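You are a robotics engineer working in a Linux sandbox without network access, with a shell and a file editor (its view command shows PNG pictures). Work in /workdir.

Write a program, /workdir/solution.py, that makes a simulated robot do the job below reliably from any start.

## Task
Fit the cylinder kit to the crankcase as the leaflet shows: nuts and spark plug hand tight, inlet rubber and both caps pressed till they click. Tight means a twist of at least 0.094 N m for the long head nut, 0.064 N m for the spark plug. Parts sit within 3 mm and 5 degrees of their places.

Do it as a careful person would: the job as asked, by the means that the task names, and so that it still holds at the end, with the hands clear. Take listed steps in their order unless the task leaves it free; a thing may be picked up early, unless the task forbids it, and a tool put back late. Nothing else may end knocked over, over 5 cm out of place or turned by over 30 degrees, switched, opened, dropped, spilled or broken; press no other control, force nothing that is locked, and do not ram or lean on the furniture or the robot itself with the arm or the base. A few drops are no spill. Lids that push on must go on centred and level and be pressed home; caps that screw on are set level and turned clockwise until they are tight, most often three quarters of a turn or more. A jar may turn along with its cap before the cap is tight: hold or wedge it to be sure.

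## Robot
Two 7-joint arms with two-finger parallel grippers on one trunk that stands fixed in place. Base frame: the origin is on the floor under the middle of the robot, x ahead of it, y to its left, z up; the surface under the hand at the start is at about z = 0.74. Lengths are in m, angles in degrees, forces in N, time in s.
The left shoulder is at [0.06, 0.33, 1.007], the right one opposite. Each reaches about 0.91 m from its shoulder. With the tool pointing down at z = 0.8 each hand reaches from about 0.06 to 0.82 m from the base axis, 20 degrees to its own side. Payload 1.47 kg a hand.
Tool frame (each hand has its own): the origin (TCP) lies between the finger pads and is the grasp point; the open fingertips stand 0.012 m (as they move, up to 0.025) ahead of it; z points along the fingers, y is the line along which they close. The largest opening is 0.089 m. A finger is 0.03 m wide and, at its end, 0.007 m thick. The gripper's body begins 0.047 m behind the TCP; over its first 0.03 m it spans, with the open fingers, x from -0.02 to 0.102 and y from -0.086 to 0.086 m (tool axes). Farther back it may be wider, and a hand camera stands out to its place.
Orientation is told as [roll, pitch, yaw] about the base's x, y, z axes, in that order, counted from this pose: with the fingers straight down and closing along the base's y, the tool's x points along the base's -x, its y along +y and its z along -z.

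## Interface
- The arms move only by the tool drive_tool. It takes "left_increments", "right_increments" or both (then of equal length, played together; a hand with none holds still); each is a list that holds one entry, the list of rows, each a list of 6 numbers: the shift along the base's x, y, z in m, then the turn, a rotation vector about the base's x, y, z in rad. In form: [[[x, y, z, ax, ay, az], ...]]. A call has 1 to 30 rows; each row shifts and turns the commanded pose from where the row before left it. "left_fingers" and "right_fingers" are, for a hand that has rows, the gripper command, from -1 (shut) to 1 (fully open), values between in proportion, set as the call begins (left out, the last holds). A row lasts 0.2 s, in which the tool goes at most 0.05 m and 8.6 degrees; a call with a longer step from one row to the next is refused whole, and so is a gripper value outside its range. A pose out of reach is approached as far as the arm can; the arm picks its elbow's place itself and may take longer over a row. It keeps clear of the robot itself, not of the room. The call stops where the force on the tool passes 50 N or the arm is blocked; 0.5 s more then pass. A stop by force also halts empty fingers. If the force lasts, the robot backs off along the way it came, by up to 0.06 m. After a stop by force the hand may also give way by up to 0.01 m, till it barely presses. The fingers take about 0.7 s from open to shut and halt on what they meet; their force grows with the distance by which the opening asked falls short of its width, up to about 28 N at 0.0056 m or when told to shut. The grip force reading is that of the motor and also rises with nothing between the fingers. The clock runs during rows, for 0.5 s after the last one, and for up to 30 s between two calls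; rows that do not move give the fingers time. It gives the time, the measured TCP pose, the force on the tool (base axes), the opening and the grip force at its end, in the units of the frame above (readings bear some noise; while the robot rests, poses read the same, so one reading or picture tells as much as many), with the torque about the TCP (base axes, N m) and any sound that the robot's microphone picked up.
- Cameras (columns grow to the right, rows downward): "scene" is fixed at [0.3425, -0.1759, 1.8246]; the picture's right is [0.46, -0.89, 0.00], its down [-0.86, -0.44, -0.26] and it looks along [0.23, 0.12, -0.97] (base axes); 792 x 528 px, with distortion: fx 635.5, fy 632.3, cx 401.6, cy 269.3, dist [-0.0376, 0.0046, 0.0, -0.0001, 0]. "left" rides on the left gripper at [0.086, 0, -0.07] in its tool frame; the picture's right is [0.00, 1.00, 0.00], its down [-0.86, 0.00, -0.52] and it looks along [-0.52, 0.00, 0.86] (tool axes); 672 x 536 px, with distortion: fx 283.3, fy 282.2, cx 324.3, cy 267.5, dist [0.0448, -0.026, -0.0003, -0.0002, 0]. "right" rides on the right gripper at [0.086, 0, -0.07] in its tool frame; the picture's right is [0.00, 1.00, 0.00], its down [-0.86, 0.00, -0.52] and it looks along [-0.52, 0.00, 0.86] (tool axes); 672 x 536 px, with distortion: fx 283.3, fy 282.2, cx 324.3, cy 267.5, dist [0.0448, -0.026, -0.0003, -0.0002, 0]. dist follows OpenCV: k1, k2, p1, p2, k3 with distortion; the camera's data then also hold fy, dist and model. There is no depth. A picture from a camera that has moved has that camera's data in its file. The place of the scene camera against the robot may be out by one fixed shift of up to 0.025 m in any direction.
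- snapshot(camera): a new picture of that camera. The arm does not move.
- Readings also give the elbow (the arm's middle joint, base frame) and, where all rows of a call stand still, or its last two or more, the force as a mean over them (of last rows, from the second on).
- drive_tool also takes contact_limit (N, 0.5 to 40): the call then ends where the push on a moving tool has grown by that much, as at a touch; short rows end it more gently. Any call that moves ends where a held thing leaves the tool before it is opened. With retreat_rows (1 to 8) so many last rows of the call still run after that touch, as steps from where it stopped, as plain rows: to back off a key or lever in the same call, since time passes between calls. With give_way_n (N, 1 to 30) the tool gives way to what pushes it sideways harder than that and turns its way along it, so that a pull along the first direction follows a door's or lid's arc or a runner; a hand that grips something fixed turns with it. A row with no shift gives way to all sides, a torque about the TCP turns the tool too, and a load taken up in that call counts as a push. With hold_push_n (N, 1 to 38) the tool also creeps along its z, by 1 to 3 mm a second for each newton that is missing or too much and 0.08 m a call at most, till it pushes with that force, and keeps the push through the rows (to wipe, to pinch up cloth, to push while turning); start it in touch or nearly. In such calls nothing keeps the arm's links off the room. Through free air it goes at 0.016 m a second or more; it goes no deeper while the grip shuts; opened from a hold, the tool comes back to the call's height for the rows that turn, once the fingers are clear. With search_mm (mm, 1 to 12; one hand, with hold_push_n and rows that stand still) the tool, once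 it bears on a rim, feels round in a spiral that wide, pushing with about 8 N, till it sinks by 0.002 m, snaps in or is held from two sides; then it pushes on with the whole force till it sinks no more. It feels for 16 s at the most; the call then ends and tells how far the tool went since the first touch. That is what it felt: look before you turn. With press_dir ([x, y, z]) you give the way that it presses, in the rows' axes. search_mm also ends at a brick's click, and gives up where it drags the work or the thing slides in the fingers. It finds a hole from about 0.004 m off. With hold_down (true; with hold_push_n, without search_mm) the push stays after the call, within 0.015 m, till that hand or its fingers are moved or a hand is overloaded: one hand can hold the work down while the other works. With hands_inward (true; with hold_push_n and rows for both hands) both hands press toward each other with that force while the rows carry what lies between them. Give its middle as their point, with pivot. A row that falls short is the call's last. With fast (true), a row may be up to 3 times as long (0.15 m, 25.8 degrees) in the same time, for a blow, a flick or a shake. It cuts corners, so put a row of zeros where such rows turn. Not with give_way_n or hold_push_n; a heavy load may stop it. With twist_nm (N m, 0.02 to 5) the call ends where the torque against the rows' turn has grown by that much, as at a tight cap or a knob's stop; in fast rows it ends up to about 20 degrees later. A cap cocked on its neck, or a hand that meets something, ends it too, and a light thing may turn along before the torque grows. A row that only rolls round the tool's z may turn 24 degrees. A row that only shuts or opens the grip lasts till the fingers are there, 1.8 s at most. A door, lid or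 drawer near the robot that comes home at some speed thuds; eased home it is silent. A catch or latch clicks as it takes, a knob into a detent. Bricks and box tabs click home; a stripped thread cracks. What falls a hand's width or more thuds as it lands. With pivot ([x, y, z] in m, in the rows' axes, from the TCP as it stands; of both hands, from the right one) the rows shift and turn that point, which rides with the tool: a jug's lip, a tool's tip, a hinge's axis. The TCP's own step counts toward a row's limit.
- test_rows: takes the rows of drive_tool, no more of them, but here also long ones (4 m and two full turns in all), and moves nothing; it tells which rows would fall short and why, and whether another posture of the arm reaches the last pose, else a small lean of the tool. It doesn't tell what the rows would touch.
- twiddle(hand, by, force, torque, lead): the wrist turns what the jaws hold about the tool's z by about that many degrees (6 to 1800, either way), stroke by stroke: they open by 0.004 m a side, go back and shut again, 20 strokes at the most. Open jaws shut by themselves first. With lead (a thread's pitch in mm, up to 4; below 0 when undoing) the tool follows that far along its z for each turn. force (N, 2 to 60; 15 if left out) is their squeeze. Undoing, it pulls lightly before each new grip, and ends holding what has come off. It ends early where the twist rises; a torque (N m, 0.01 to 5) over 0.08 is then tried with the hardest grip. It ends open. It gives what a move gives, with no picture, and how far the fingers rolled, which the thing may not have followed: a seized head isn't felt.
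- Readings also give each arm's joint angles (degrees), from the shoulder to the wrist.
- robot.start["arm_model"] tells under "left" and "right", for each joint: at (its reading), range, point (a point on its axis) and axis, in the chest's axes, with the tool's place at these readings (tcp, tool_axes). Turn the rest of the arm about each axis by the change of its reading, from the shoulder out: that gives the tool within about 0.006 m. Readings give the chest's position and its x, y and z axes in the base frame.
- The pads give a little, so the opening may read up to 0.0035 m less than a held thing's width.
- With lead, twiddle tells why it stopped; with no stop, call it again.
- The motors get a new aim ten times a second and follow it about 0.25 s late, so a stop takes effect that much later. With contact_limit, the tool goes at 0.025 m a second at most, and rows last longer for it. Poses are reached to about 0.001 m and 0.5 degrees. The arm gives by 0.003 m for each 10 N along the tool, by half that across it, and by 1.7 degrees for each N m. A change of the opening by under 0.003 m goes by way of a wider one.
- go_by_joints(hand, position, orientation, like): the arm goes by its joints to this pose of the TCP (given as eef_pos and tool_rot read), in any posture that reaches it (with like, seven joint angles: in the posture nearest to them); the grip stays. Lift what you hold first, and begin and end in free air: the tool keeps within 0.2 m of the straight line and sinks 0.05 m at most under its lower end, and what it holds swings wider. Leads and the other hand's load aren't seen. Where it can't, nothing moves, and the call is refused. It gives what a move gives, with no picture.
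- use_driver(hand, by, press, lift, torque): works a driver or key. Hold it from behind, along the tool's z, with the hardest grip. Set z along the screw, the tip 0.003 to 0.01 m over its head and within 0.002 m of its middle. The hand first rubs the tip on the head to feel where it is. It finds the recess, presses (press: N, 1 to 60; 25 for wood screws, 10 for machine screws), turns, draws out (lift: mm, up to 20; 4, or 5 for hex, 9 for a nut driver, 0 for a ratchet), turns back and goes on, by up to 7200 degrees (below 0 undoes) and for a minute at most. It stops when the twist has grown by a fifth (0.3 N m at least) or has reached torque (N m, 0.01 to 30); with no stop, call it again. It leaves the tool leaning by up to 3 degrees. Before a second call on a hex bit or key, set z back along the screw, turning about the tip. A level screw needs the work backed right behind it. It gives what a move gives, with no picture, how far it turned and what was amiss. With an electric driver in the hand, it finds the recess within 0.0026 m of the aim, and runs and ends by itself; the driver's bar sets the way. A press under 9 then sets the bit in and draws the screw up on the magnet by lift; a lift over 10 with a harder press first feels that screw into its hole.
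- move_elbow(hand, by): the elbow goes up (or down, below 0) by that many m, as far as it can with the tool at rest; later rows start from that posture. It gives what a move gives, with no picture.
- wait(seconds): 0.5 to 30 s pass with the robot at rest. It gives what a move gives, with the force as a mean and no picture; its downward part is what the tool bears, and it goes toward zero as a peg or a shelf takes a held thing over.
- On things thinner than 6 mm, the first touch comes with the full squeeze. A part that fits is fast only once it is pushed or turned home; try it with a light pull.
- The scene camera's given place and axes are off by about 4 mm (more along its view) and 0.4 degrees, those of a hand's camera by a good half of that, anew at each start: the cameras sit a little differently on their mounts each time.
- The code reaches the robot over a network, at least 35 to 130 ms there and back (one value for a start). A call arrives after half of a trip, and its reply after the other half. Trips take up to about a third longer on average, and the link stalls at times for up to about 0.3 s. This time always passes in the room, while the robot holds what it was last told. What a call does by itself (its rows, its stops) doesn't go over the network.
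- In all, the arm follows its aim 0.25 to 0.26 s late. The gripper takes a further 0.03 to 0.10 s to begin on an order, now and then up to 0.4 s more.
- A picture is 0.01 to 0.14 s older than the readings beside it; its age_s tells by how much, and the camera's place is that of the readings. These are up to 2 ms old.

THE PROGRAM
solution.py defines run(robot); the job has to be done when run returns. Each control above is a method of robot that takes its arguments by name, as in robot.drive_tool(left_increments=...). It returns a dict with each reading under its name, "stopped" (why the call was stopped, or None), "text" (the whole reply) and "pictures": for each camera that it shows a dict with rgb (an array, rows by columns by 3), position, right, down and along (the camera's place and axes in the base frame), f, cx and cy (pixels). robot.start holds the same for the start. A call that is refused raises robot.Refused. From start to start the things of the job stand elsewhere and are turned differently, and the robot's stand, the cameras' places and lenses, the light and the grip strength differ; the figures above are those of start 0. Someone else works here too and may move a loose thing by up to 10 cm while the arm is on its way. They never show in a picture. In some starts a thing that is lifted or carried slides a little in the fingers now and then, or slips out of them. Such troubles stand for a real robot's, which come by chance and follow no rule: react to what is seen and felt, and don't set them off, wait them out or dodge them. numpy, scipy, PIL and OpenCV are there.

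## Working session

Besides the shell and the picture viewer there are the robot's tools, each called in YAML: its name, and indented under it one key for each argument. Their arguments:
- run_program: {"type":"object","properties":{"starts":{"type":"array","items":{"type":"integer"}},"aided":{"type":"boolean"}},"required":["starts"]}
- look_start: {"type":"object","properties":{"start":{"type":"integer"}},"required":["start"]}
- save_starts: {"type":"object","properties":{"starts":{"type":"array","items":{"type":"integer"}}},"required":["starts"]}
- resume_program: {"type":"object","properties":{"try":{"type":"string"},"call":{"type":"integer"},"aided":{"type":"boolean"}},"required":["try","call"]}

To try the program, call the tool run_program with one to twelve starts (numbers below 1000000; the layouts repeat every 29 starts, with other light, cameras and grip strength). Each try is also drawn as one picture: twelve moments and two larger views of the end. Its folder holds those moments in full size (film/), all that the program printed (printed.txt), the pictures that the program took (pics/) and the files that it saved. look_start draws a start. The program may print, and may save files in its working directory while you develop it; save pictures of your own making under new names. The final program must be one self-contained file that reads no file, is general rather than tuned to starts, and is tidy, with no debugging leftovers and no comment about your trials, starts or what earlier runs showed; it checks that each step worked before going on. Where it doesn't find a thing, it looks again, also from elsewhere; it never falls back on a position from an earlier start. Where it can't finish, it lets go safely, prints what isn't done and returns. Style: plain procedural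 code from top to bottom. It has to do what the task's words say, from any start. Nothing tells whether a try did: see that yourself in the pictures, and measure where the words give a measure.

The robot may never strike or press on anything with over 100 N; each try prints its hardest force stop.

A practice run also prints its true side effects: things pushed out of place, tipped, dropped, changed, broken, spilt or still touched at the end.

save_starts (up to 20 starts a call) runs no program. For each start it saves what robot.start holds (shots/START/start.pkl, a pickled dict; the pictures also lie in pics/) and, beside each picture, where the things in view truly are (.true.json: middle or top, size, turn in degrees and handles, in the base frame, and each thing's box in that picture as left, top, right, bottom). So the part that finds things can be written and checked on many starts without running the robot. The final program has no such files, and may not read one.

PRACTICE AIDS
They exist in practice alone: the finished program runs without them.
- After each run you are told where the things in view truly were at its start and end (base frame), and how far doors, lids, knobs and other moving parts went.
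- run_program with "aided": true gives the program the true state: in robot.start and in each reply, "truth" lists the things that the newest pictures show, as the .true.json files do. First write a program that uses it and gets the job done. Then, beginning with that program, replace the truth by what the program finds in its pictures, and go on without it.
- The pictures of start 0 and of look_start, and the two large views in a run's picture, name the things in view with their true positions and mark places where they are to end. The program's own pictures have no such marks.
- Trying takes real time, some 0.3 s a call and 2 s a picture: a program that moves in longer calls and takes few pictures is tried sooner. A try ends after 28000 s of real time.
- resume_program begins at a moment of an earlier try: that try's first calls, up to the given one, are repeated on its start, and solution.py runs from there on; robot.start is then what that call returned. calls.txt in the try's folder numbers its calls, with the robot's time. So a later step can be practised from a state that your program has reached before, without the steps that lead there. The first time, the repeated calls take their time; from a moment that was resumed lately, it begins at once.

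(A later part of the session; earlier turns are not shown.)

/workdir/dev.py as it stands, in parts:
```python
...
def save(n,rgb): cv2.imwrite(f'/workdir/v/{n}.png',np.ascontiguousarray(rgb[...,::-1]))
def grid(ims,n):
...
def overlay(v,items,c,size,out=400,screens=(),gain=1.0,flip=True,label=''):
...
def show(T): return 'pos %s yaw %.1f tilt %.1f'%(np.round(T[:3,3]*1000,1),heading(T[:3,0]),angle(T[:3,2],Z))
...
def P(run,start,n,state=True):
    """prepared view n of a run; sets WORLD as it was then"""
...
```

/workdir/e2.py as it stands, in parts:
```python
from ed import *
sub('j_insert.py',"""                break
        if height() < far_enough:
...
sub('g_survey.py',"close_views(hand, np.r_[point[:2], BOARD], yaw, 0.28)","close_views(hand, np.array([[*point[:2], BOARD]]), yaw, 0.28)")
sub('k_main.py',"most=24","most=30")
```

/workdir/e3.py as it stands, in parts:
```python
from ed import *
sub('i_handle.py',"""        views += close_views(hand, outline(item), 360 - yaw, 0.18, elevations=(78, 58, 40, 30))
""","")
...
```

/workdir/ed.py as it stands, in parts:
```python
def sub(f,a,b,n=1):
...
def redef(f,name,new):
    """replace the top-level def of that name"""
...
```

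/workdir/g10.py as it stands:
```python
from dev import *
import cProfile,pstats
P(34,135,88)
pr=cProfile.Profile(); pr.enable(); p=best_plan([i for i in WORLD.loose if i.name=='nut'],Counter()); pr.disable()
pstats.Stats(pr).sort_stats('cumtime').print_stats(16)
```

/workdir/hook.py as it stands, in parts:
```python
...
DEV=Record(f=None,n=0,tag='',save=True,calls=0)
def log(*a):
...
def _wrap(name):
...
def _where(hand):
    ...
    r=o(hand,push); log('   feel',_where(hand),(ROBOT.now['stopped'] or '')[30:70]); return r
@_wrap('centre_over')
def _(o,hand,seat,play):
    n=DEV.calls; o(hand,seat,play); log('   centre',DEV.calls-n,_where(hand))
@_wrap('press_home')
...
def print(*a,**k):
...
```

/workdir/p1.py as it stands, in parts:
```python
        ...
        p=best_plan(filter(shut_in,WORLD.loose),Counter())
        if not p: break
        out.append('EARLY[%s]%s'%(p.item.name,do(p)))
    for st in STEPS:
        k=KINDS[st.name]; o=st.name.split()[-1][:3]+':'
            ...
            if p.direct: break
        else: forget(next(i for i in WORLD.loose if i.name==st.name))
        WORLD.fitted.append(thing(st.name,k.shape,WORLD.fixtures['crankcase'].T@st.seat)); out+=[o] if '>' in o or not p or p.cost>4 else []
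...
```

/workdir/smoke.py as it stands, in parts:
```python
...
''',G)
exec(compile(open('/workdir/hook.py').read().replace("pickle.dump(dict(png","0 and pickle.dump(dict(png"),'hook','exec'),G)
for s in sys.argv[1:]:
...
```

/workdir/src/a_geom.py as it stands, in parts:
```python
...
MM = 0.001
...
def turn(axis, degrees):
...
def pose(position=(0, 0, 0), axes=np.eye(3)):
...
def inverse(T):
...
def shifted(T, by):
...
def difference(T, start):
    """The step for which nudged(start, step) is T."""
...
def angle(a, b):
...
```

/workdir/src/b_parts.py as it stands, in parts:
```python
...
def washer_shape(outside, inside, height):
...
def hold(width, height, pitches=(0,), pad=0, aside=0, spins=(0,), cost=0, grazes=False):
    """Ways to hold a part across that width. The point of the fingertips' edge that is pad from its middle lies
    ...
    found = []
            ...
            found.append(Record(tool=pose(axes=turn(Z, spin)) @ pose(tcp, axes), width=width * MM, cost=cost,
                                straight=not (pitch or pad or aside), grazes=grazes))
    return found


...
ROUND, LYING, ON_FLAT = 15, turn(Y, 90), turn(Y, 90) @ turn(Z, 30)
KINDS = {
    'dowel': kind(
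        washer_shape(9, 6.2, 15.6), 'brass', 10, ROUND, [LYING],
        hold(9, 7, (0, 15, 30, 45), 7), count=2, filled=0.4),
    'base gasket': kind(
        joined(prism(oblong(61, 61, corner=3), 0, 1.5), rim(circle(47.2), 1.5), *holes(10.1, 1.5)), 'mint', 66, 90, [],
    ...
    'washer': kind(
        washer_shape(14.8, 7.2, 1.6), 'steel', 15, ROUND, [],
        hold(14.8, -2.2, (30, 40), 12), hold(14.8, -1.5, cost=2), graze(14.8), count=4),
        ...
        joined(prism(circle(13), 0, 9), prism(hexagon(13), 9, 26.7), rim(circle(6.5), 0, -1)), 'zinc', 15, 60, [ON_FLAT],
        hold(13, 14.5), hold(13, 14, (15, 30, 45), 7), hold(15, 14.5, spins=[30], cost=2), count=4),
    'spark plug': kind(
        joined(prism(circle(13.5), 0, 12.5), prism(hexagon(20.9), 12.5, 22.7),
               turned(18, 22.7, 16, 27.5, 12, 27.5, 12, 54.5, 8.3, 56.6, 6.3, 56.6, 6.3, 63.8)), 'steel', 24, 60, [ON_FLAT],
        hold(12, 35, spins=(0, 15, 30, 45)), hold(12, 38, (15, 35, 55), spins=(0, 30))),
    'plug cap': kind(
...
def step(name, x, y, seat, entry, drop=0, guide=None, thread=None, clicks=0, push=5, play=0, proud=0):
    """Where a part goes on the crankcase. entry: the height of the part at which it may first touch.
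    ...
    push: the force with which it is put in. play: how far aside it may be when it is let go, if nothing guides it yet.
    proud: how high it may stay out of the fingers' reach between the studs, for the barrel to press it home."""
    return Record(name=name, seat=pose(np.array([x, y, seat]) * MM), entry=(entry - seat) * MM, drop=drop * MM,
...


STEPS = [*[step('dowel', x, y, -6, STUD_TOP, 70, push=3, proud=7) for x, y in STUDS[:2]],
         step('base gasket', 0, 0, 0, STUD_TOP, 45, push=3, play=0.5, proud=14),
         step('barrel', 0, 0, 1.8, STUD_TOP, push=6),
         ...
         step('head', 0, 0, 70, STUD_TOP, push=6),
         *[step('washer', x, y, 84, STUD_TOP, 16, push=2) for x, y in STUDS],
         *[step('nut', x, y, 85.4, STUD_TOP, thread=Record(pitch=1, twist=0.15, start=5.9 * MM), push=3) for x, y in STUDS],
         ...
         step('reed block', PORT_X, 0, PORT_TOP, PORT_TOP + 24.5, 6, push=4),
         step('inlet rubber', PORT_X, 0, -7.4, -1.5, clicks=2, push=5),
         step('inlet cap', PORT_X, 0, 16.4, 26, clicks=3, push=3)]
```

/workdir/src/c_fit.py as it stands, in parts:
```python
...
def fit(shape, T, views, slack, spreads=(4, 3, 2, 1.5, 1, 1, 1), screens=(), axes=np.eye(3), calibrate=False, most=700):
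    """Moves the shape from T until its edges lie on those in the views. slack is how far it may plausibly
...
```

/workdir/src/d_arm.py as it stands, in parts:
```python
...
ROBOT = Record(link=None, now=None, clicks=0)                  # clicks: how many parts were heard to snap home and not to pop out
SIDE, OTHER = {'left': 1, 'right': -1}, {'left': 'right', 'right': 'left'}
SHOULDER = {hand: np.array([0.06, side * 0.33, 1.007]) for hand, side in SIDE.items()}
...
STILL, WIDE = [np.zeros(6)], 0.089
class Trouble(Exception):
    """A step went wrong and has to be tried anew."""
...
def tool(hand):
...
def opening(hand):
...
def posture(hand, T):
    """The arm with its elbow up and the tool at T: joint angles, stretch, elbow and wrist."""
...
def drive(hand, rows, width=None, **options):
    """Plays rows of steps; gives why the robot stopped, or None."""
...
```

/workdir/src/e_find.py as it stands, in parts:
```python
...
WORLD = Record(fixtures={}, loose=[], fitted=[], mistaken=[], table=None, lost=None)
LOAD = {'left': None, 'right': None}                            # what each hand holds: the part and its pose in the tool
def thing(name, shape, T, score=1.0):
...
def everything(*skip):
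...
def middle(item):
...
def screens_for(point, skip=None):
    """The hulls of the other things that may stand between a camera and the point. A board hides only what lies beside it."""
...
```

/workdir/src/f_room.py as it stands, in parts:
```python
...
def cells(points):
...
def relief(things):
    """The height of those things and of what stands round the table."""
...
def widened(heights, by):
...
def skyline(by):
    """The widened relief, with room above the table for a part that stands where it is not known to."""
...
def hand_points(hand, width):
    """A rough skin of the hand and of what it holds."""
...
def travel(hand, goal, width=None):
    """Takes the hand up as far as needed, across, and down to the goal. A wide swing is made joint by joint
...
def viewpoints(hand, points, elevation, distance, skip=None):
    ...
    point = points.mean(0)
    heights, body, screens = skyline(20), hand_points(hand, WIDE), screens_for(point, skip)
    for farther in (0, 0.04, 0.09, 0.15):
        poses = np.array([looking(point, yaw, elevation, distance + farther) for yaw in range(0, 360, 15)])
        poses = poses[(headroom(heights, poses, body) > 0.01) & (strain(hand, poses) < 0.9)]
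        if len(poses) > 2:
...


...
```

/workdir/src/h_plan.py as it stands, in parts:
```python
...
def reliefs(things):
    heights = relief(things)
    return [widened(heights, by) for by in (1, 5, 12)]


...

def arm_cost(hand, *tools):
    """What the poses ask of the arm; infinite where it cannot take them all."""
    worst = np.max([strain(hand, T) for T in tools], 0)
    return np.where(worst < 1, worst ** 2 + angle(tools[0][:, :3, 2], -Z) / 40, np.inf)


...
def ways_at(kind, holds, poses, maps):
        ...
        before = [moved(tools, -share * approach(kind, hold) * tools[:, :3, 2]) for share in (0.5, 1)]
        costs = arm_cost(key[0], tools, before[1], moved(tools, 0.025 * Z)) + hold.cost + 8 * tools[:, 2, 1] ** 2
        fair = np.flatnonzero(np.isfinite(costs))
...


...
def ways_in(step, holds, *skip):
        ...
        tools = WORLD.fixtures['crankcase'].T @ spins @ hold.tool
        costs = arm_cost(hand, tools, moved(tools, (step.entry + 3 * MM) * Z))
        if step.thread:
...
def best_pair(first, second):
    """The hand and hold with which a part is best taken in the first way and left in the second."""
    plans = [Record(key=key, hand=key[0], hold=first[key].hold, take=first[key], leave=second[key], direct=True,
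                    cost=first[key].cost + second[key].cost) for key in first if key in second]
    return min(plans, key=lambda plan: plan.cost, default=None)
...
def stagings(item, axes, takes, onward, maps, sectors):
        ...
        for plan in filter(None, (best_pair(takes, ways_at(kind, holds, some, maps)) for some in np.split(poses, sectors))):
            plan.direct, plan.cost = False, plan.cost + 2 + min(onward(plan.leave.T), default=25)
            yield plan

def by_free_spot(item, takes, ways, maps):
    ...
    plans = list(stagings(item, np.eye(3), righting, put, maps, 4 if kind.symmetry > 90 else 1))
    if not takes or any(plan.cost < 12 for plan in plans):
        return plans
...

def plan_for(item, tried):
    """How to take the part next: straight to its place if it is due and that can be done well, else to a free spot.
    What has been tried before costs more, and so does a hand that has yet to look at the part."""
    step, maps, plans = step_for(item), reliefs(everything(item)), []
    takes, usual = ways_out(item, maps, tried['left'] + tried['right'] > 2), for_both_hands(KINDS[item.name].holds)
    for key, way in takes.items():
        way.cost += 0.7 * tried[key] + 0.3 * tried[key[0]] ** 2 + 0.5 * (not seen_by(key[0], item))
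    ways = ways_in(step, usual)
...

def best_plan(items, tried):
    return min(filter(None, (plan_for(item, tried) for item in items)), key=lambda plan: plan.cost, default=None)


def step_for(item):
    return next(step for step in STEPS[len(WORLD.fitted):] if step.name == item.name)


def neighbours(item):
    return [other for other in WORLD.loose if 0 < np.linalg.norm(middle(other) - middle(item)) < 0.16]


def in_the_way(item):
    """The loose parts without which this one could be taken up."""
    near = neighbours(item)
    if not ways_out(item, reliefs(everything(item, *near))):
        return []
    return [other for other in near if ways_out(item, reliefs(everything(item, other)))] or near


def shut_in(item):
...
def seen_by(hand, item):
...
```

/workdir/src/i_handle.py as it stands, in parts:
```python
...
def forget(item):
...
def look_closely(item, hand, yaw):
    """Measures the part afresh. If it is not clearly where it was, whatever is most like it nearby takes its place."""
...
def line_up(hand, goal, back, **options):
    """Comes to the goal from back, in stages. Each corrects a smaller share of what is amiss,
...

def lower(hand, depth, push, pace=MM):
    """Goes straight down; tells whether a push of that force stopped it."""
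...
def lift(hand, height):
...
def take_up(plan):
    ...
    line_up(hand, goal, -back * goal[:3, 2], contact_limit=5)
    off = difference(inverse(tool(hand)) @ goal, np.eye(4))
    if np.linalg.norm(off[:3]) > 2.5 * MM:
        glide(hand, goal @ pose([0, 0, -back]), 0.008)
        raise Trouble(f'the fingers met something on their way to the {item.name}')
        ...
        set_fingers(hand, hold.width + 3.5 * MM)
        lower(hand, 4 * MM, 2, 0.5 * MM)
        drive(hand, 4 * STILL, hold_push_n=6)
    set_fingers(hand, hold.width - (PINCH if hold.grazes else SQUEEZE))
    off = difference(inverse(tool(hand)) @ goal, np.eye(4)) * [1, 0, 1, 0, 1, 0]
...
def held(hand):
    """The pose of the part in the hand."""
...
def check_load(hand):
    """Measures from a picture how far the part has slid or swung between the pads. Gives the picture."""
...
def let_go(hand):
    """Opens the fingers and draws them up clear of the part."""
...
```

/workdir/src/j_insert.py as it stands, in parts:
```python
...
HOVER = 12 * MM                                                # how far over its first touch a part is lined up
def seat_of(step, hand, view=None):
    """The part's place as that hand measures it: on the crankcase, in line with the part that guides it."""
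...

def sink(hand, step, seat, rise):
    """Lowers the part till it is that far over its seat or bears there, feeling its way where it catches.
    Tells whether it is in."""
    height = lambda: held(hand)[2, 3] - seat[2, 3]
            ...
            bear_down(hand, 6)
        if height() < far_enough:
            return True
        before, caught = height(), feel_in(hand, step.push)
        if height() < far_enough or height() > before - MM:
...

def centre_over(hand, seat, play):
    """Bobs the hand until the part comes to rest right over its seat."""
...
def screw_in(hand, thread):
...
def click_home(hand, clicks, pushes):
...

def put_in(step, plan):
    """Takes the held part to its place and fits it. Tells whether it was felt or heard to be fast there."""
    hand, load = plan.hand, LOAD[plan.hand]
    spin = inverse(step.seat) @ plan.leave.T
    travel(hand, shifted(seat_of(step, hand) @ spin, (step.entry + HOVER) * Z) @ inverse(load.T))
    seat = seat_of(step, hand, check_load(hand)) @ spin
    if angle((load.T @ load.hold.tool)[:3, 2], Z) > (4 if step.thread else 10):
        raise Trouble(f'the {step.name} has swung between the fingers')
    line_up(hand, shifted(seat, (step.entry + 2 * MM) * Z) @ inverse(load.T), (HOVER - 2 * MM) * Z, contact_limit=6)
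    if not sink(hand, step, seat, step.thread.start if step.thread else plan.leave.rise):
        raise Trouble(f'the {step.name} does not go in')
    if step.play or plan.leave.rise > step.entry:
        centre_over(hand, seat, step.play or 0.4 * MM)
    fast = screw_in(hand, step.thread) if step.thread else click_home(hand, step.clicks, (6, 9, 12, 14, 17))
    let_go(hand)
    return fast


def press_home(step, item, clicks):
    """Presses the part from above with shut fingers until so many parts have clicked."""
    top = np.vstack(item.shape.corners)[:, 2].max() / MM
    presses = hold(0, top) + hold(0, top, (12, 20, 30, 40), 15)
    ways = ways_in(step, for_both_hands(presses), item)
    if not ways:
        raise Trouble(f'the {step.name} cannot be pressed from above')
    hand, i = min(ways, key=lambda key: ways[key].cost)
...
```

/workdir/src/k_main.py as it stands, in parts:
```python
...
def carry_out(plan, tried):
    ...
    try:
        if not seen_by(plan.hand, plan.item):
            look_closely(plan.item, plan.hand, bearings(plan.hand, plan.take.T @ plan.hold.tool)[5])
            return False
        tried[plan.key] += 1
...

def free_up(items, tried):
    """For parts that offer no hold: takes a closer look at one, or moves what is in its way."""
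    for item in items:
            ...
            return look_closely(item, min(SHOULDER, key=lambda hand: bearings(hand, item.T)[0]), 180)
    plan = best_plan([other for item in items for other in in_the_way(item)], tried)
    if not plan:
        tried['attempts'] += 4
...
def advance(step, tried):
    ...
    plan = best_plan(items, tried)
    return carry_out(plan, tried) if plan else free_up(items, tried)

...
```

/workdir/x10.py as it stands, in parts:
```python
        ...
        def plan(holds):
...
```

View /workdir/v/a.png

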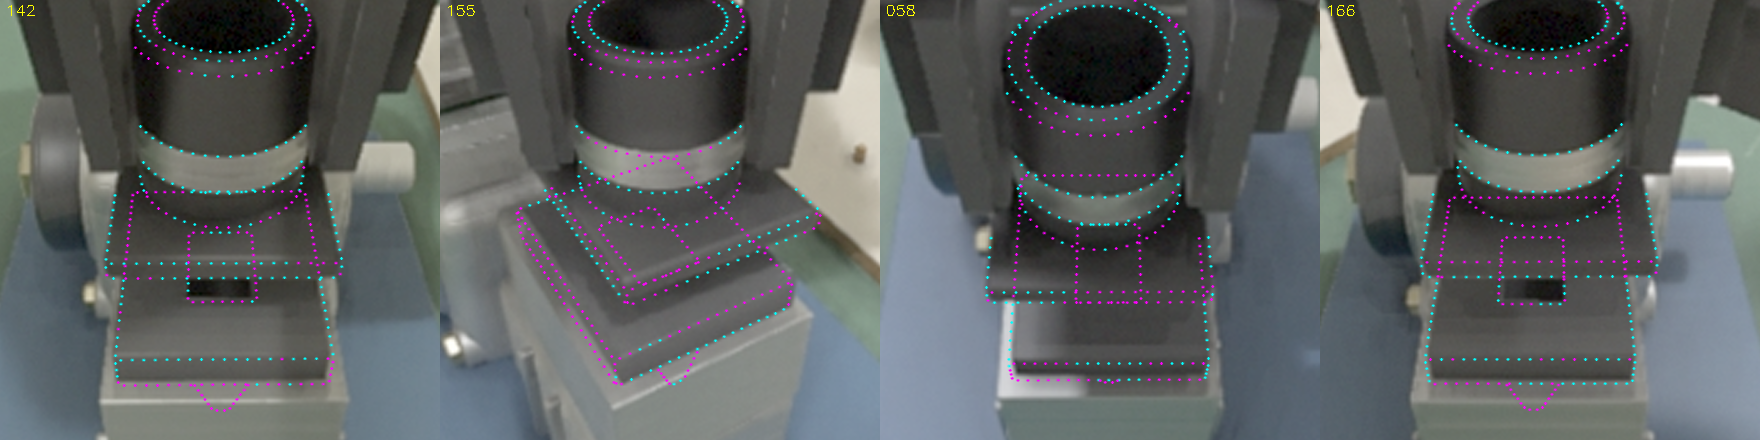

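```bash
cd /workdir && export OMP_NUM_THREADS=1 OPENBLAS_NUM_THREADS=1; rm -rf src_bak5; cp -r src src_bak5; cat > e4.py <<'E'
from ed import *
B='b_parts.py'
sub(B,"straight=not (pitch or pad or aside)","straight=pitch < 5 and not (pad or aside)")
sub(B,"washer_shape(14.8, 7.2, 1.6), 'steel', 15, ROUND, [],","washer_shape(14.8, 7.2, 1.6), 'steel', 15, ROUND, [turn(X, 48), turn(X, 68)],")
sub(B,"hold(15, 14.5, spins=[30], cost=2), count=4),","hold(15, 14.5, spins=[30], cost=2),\n        hold(13, 14.5, (1.5, 3), cost=3), count=4),")
sub(B,"'steel', 24, 60, [ON_FLAT],","'steel', 24, 60,\n        [turn(Y, 7.6) @ ON_FLAT],")
sub(B,"hold(12, 38, (15, 35, 55), spins=(0, 30))),","hold(12, 38, (15, 35, 55), spins=(0, 30)), hold(12, 35, [3], cost=3)),")
sub(B,"STUD_TOP, 45, push=3, play=0.5","STUD_TOP, 62, push=3, play=0.5")
sub(B,"STUD_TOP, 16, push=2) for","STUD_TOP, 16, push=2, proud=9) for")
sub(B,"-7.4, -1.5, clicks=2","-7.4, -1.5, 0, 'reed block', clicks=2")
sub(B,"16.4, 26, clicks=3","16.4, 26, 0, 'inlet rubber', clicks=3")
sub(B,"for the barrel to press it home.","for a later part to press it home.")
sub(B,"proud: how high it may stay out of the fingers' reach between the studs,","proud: how high it may hang on the studs, out of the fingers' reach,")
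F='f_room.py'
redef(F,'strain','''
def strain(hand, T, heights=None):
    """0 for poses that the arm takes with ease, 1 at the limit of its reach, of a joint or of its side of the table,
    or with the forearm just clear of the heights."""
    joints, stretch, elbow, wrist = posture(hand, T)
    near = np.linalg.norm((wrist - SHOULDER[hand])[..., :2], axis=-1)
    across = np.maximum(-SIDE[hand] * wrist[..., 1], -SIDE[hand] * T[..., 1, 3] - 0.05)
    apart = np.linalg.norm(T[..., :3, 3] - 0.247 * T[..., :3, 2] - SHOULDER[OTHER[hand]], axis=-1)
    forearm = np.linspace(wrist, elbow, 7)[:5]
    above = 1 + 0 * near if heights is None else (forearm[..., 2] - heights[cells(forearm)]).min(0)
    return np.max([(stretch - 0.605) / 0.03, (0.2 - near) / 0.07, (np.abs(joints[..., 6]) - 125) / 30,
                   (np.abs(joints[..., 4]) - 70) / 45, (25 - joints[..., 5]) / 17, (joints[..., 5] - 125) / 25,
                   (across - 0.05) / 0.15, (0.29 - apart) / 0.06, (0.095 - above) / 0.03, 0 * near], 0)
''')
sub(F,"    heights, body, screens = skyline(20), hand_points(hand, WIDE), screens_for(point, skip)\n","    heights, wide, body, screens = skyline(20), skyline(60), hand_points(hand, WIDE), screens_for(point, skip)\n")
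sub(F,"(strain(hand, poses) < 0.9)","(strain(hand, poses, wide) < 0.9)")
H='h_plan.py'
sub(H,"""    heights = relief(things)
    return [widened(heights, by) for by in (1, 5, 12)]""",'''    """The relief as widened for the fingers, the hand, passing by with ease, and the forearm."""
    heights = relief(things)
    return [widened(heights, by) for by in (1, 5, 12, 60)]''')
sub(H,"def arm_cost(hand, *tools):","def arm_cost(hand, maps, *tools):")
sub(H,"    worst = np.max([strain(hand, T) for T in tools], 0)","    worst = strain(hand, np.array(tools), maps[3]).max(0)")
sub(H,"arm_cost(key[0], tools,","arm_cost(key[0], maps, tools,")
sub(H,"arm_cost(hand, tools, moved","arm_cost(hand, maps, tools, moved")
sub(H,"""leave=second[key], direct=True,
                    cost=first""","""leave=second[key], direct=True,
                    leads_on=True, cost=first""")
sub(H,"""            plan.direct, plan.cost = False, plan.cost + 2 + min(onward(plan.leave.T), default=25)
""","""            costs = onward(plan.leave.T)
            plan.direct, plan.leads_on, plan.cost = False, bool(costs), plan.cost + 2 + min(costs, default=25)
""")
sub(H,"    if not takes or any(plan.cost < 12 for plan in plans):","    if not takes or any(plan.cost < 12 for plan in plans) or plans and angle(item.T[:3, 2], Z) < 20:")
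sub(H,"def plan_for(item, tried):","def plan_for(item, tried, *ignored):")
sub(H,"reliefs(everything(item)), []","reliefs(everything(item, *ignored)), []")
sub(H,"0.5 * (not seen_by(key[0], item))","(0.5 + 0.3 * tried['looks']) * (not seen_by(key[0], item))")
redef(H,'best_plan','''
def best_plan(items, tried):
    """The first good plan for one of the parts, else the best."""
    plans = []
    for item in sorted(items, key=lambda item: not item.views):
        if not any(plan.cost < 3.5 for plan in plans):
            plans += filter(None, [plan_for(item, tried)])
    return min(plans, key=lambda plan: plan.cost, default=None)


def promising(plan):
    return bool(plan and plan.leads_on)
''')
redef(H,'in_the_way','''
def in_the_way(item):
    """The loose parts without which there would be a promising plan for this one."""
    near = neighbours(item)
    if not near or not promising(plan_for(item, Counter(), *near)):
        return []
    return [other for other in near if promising(plan_for(item, Counter(), other))] or near
''')
I='i_handle.py'
sub(I,'''def lower(hand''','''def bob(hand, miss, back, play):
    """Bobs the hand back and forth until it comes to rest with no more than play amiss, or touches something."""
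    for _ in range(8):
        if np.linalg.norm(miss()) < play or drive(
                hand, [np.r_[0.4 * miss() + back, 0, 0, 0], np.r_[-back, 0, 0, 0]] + STILL, contact_limit=5):
            break


def lower(hand''')
sub(I,"""    off = difference(inverse(tool(hand)) @ goal, np.eye(4))
    if np.linalg.norm(off[:3]) > 2.5 * MM:
""","""    miss = lambda: (goal - tool(hand))[:3, 3]
    if not ROBOT.now['stopped']:
        bob(hand, miss, -1.5 * MM * goal[:3, 2], (0.8 if KINDS[item.name].size < 0.02 else 1.3) * MM)
    if np.linalg.norm(miss()) > 2.5 * MM:
""")
sub(I,"""        lower(hand, 4 * MM, 2, 0.5 * MM)
        drive(hand, 4 * STILL, hold_push_n=6)
""","""        if lower(hand, 4 * MM, 2, 0.5 * MM):
            drive(hand, 4 * STILL, hold_push_n=6)
""")
J='j_insert.py'
redef(J,'centre_over','')
sub(J,'''def sink(hand, step, seat, rise):
    """Lowers the part till it is that far over its seat or bears there, feeling its way where it catches.
    Tells whether it is in."""''','''def sink(hand, step, seat, rise, feel):
    """Lowers the part till it is that far over its seat or bears there; with feel, it feels its way where it catches.
    Tells whether it is in."""''')
sub(J,"""        if height() < far_enough:
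            return True
        before""","""        if height() < far_enough or not feel:
            return height() < far_enough
        before""")
redef(J,'put_in','''
def put_in(step, plan):
    """Takes the held part to its place and fits it. Tells whether it was felt or heard to be fast there."""
    hand, load = plan.hand, LOAD[plan.hand]
    spin = inverse(step.seat) @ plan.leave.T
    over = lambda seat, height: shifted(seat, (step.entry + height) * Z) @ inverse(load.T)
    travel(hand, over(seat_of(step, hand) @ spin, HOVER))
    for attempt in range(4 if step.clicks else 2):
        seat = seat_of(step, hand, check_load(hand)) @ spin
        if angle((load.T @ load.hold.tool)[:3, 2], Z) > (4 if step.thread else 10):
            raise Trouble(f'the {step.name} has swung between the fingers')
        deeper = (seat @ load.hold.tool @ load.T - seat)[2, 3]
        rise = plan.leave.rise and max(plan.leave.rise + deeper, 0)
        line_up(hand, over(seat, 2 * MM), (HOVER - 2 * MM) * Z, contact_limit=6)
        if sink(hand, step, seat, step.thread.start if step.thread else rise, not step.clicks or attempt > 1):
            break
        lift(hand, (over(seat, HOVER) - tool(hand))[2, 3])
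    else:
        raise Trouble(f'the {step.name} does not go in')
    if step.play or rise > step.entry - 0.5 * MM:
        bob(hand, lambda: (seat - held(hand))[:3, 3] * [1, 1, 0], 1.5 * MM * Z, step.play or 0.4 * MM)
    fast = screw_in(hand, step.thread) if step.thread else click_home(hand, step.clicks, (6, 9, 12, 14, 17))
    let_go(hand)
    return fast
''')
K='k_main.py'
sub(K,"""        if not seen_by(plan.hand, plan.item):
""","""        if not seen_by(plan.hand, plan.item):
            tried['looks'] += 1
""")
sub(K,'''def free_up(items, tried):
    """For parts that offer no hold: takes a closer look at one, or moves what is in its way."""''','''def free_up(items, last_resort, tried):
    """For parts with no promising plan: takes a closer look at one, or moves what is in its way."""''')
sub(K,"for other in in_the_way(item)], tried)\n","for other in in_the_way(item)], tried) or last_resort\n")
sub(K,"return carry_out(plan, tried) if plan else free_up(items, tried)","return carry_out(plan, tried) if promising(plan) else free_up(items, plan, tried)")
Hk='/workdir/hook.py'
sub(Hk,"""@_wrap('centre_over')
def _(o,hand,seat,play):
    n=DEV.calls; o(hand,seat,play); log('   centre',DEV.calls-n,_where(hand))""","""@_wrap('bob')
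def _(o,hand,miss,back,play):
    n=DEV.calls; m=miss()*1e3; o(hand,miss,back,play)
    if DEV.calls>n: log('   bob',DEV.calls-n,m,miss()*1e3)
DEV.t0=time.time(); DEV.limit=80*60
@_wrap('advance')
def _(o,step,tried):
    if time.time()-DEV.t0>DEV.limit: tried['attempts']=99; raise Trouble('DEV out of real time')
    return o(step,tried)
@_wrap('holding')
def _(o,hand):
    r=o(hand)
    if not r: log('   not holding: w %.1f grip %.1f'%(opening(hand)*1e3,ROBOT.now[hand+'_grasp_force']))
    return r""")
sub('/workdir/p1.py',"""            if not p:
                p=best_plan([b for i in items for b in in_the_way(i)],Counter())
                if p: o+='[%s]'%p.item.name""","""            if not promising(p):
                p=best_plan([b for i in items for b in in_the_way(i)],Counter()) or p
                if p: o+='[%s]'%p.item.name""")
sub('/workdir/p1.py',"        else: forget(","        else: o+='LOOP'; forget(")
E
python3 e4.py; ls -la --time-style=+%d_%H:%M w | awk '{print $6,$7}' | tr '\n' ' '; (python3 p1.py 19 23 3 28 26 24 22 21 > /tmp/pa.txt 2>&1 &); timeout 100 python3 g10.py | grep "function calls"; cat > g11.py <<'E'
import dev
from dev import *
def sh(i): return '%.2f mid %s tilt %.0f'%(i.score,(middle(i)*1000).round(1),angle(i.T[:3,2],Z))
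for r,s,name,ns in ((34,119,'washer',(65,66,67,68)),(34,119,'washer',(83,84)),(34,119,'washer',(85,86,87,88)),(34,119,'washer',(95,96,97,98)),(34,110,'spark plug',(210,211,212,213)),(34,110,'spark plug',(214,215,216,217)),(34,119,'spark plug',(217,218,219,220))):
    vs=[P(r,s,m) for m in ns]
    c=np.array([.495,-.16,.757]) if name=='washer' else None
    item=thing(name,KINDS[name].shape,pose(c)) if name=='washer' else [i for i in WORLD.loose if i.name==name][0]
    if name=='washer': WORLD.loose=[i for i in WORLD.loose if i.name!=name]; WORLD.loose.append(item)
    dev.use=lambda h:0; it=iter([vs[:2],vs[2:]]); dev.close_views=lambda *a,**k: list(next(it))
    t=time.time(); look_closely(item,'left',0); print(ns,sh(item),'->',[sh(i) for i in WORLD.loose if i.name==name],'%.0fs'%(time.time()-t),flush=True)
E
timeout 400 python3 g11.py; cat /tmp/pa.txt
```

```text
  22_18:59 . 23_01:21 .. 22_09:49 0.pkl 22_09:49 1.pkl 22_09:52 10.pkl 22_09:52 11.pkl 22_09:53 12.pkl 22_09:53 13.pkl 22_09:53 14.pkl 22_09:49 15.pkl 22_09:49 16.pkl 22_09:50 17.pkl 22_09:50 18.pkl 22_09:50 19.pkl 22_09:50 2.pkl 22_09:51 20.pkl 22_09:51 21.pkl 22_09:51 22.pkl 22_09:51 23.pkl 22_09:52 24.pkl 22_09:52 25.pkl 22_09:52 26.pkl 22_09:53 27.pkl 22_09:53 28.pkl 22_12:46 29.pkl 22_09:50 3.pkl 22_12:47 31.pkl 22_12:48 34.pkl 22_12:48 35.pkl 22_12:54 36.pkl 22_13:09 38.pkl 22_12:50 39.pkl 22_09:50 4.pkl 22_12:46 40.pkl 22_15:29 41.pkl 22_12:47 45.pkl 22_12:48 47.pkl 22_09:51 5.pkl 22_12:54 50.pkl 22_12:49 52.pkl 22_12:50 55.pkl 22_09:51 6.pkl 22_09:51 7.pkl 22_09:51 8.pkl 22_15:26 87.pkl 22_15:26 88.pkl 22_21:55 89.pkl 22_09:52 9.pkl 22_21:55 90.pkl 22_15:28 91.pkl 22_15:28 92.pkl 22_21:56 93.pkl 22_15:27 94.pkl 22_15:27 95.pkl 22_15:27 96.pkl 22_15:28 97.pkl 22_15:28 98.pkl 22_20:59 loads.pk          548728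 function calls (548720 primitive calls) in 5.519 seconds
(65, 66, 67, 68) 1.00 mid [ 495.  -160.   757.8] tilt 0 -> ['0.70 mid [ 494.9 -244.1  757.7] tilt 0', '0.53 mid [ 495.  -286.1  757.5] tilt 0', '0.38 mid [ 492.1 -164.3  756.1] tilt 68'] 1s
(83, 84) 1.00 mid [ 495.  -160.   757.8] tilt 0 -> ['0.49 mid [ 492.2 -156.9  746. ] tilt 48'] 1s
(85, 86, 87, 88) 1.00 mid [ 495.  -160.   757.8] tilt 0 -> ['0.42 mid [ 492.3 -164.3  756.1] tilt 68'] 0s
(95, 96, 97, 98) 1.00 mid [ 495.  -160.   757.8] tilt 0 -> ['0.25 mid [ 496.8 -161.3  751.2] tilt 0'] 2s
(210, 211, 212, 213) 0.23 mid [700.6 -47.2 760.2] tilt 96 -> ['0.29 mid [700.1 -47.5 760. ] tilt 98'] 1s
(214, 215, 216, 217) 0.22 mid [699.7 -47.2 759.5] tilt 90 -> ['0.47 mid [700.3 -47.8 760. ] tilt 98'] 0s
(217, 218, 219, 220) 0.28 mid [584.  -97.4 760.2] tilt 83 -> ['0.29 mid [584.  -96.8 756.3] tilt 69'] 2s
```

```bash
cd /workdir && export OMP_NUM_THREADS=1 OPENBLAS_NUM_THREADS=1; cat > g12.py <<'E'
from dev import *
vs=[P(34,119,m) for m in (65,66,67,68,83,84,85,86,87,88,95,96,97,98)]
k=KINDS['washer']; best=None
for yaw in range(0,360,30):
  for t in (50,65,80):
    T=pose([.4922,-.1643,.756],turn(Z,yaw)@turn(X,t))@pose([0,0,-.0008])
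    f=fit(k.shape,T,vs[4:10],(2,2,2,10,10,10))
    if not best or f.evidence>best.evidence: best=f
print(show(best.T),best.score,best.T[:3,2])
save('a',grid([overlay(v,[(k.shape,best.T)],best.T[:3,3],0.04,220,gain=1.3) for v in vs],7))
E
python3 g12.py; cat /tmp/pa.txt
```

```text
pos [ 492.6 -163.5  754.5] yaw -16.7 tilt 69.0 0.46865176335402015 [-0.3084 -0.8815  0.3576]
```

View /workdir/v/a.png

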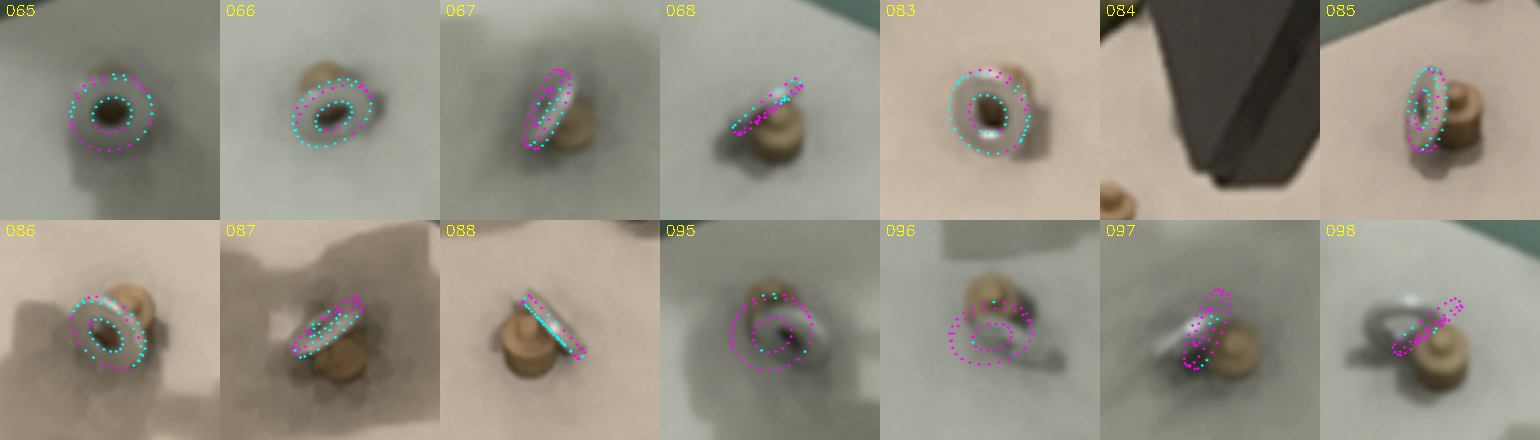

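```bash
cd /workdir; ps aux | grep -E "p1.py|smoke" | grep -v grep; cat /tmp/pa.txt; ls; wc -l src/*.py; cat mk.sh
```

```text
19 97s dow:FAIL dow:FAIL gas:- hea:R5.7/18,30 was:R4.1/30,30^12 was:- was:- was:- nut:L4.5 plu:R2.9>L0.9 blo:[reed block]R31.1*/18,18>[reed block]R29.6*>[reed block]L29.5*>[reed block]L29.5*>[reed block]R29.5*>LOOP rub:FAIL
23 11s dow:FAIL dow:FAIL bar:- was:FAIL was:- was:- was:- nut:- nut:- nut:- plu:R2.5>L0.5 cap:-
3 23s dow:L10.8*/35,55^22 was:- was:- was:- was:- nut:L3.3/15,15>L0.5 nut:- nut:- nut:- plu:- blo:L3.9>R1.9/15,15^3
28 36s dow:FAIL gas:- was:- was:- was:- was:- nut:L16.8*>L8.8*/55,35>R0.5 plu:-
26 11s dow:R4.4/30,30^36 was:- was:- was:- was:- blo:L7.9*/8,59>R1.3/15,15^3
24 16s hea:- was:- was:- was:- was:- nut:L3.3/15,15>R0.6 plu:R4.3 blo:-
c1.py
c2.py
c3.py
c4.py
cam.py
cat.py
dev.py
e1.py
e2.py
e3.py
e4.py
ed.py
f1.py
f2.py
f3.py
f4.py
f5.py
f6.py
f7.py
f8.py
f9.py
g1.py
g10.py
g11.py
g12.py
g2.py
g3.py
g4.py
g5.py
g6.py
g7.py
g8.py
g9.py
hook.py
lg.py
lib0.py
lib1.py
m1.py
m10.py
m11.py
m12.py
m13.py
m2.pkl
m2.py
m3.pkl
m3.py
m4.py
m5.py
m6.py
m7.py
m8.py
m9.py
mk.sh
mock.py
o1.txt
o2.txt
p1.py
p2.py
p3.py
p4.py
p5.py
pics
runs
s1.py
s2.py
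sh.py
sheet.py
shots
smoke.py
solution.py
src
src_bak1
src_bak2
src_bak3
src_bak4
src_bak5
start0
t1.py
t2.py
t3.py
t4.py
t5.py
t6.py
tab.py
truthlib.py
v
v1.py
v2.py
w
x1.py
x10.py
x11.py
x12.py
x13.py
x2.py
x3.py
x4.py
x5.py
x6.py
x7.py
x8.py
x9.py
xlib.py
  158 src/a_geom.py
  162 src/b_parts.py
  119 src/c_fit.py
  134 src/d_arm.py
  317 src/e_find.py
  181 src/f_room.py
   99 src/g_survey.py
  264 src/h_plan.py
  192 src/i_handle.py
  139 src/j_insert.py
  118 src/k_main.py
 1883 total
#!/bin/bash
# experiment build: src pieces + hooks + given file
cd /workdir; cat src/[a-y]_*.py hook.py "$@" > solution.py
```

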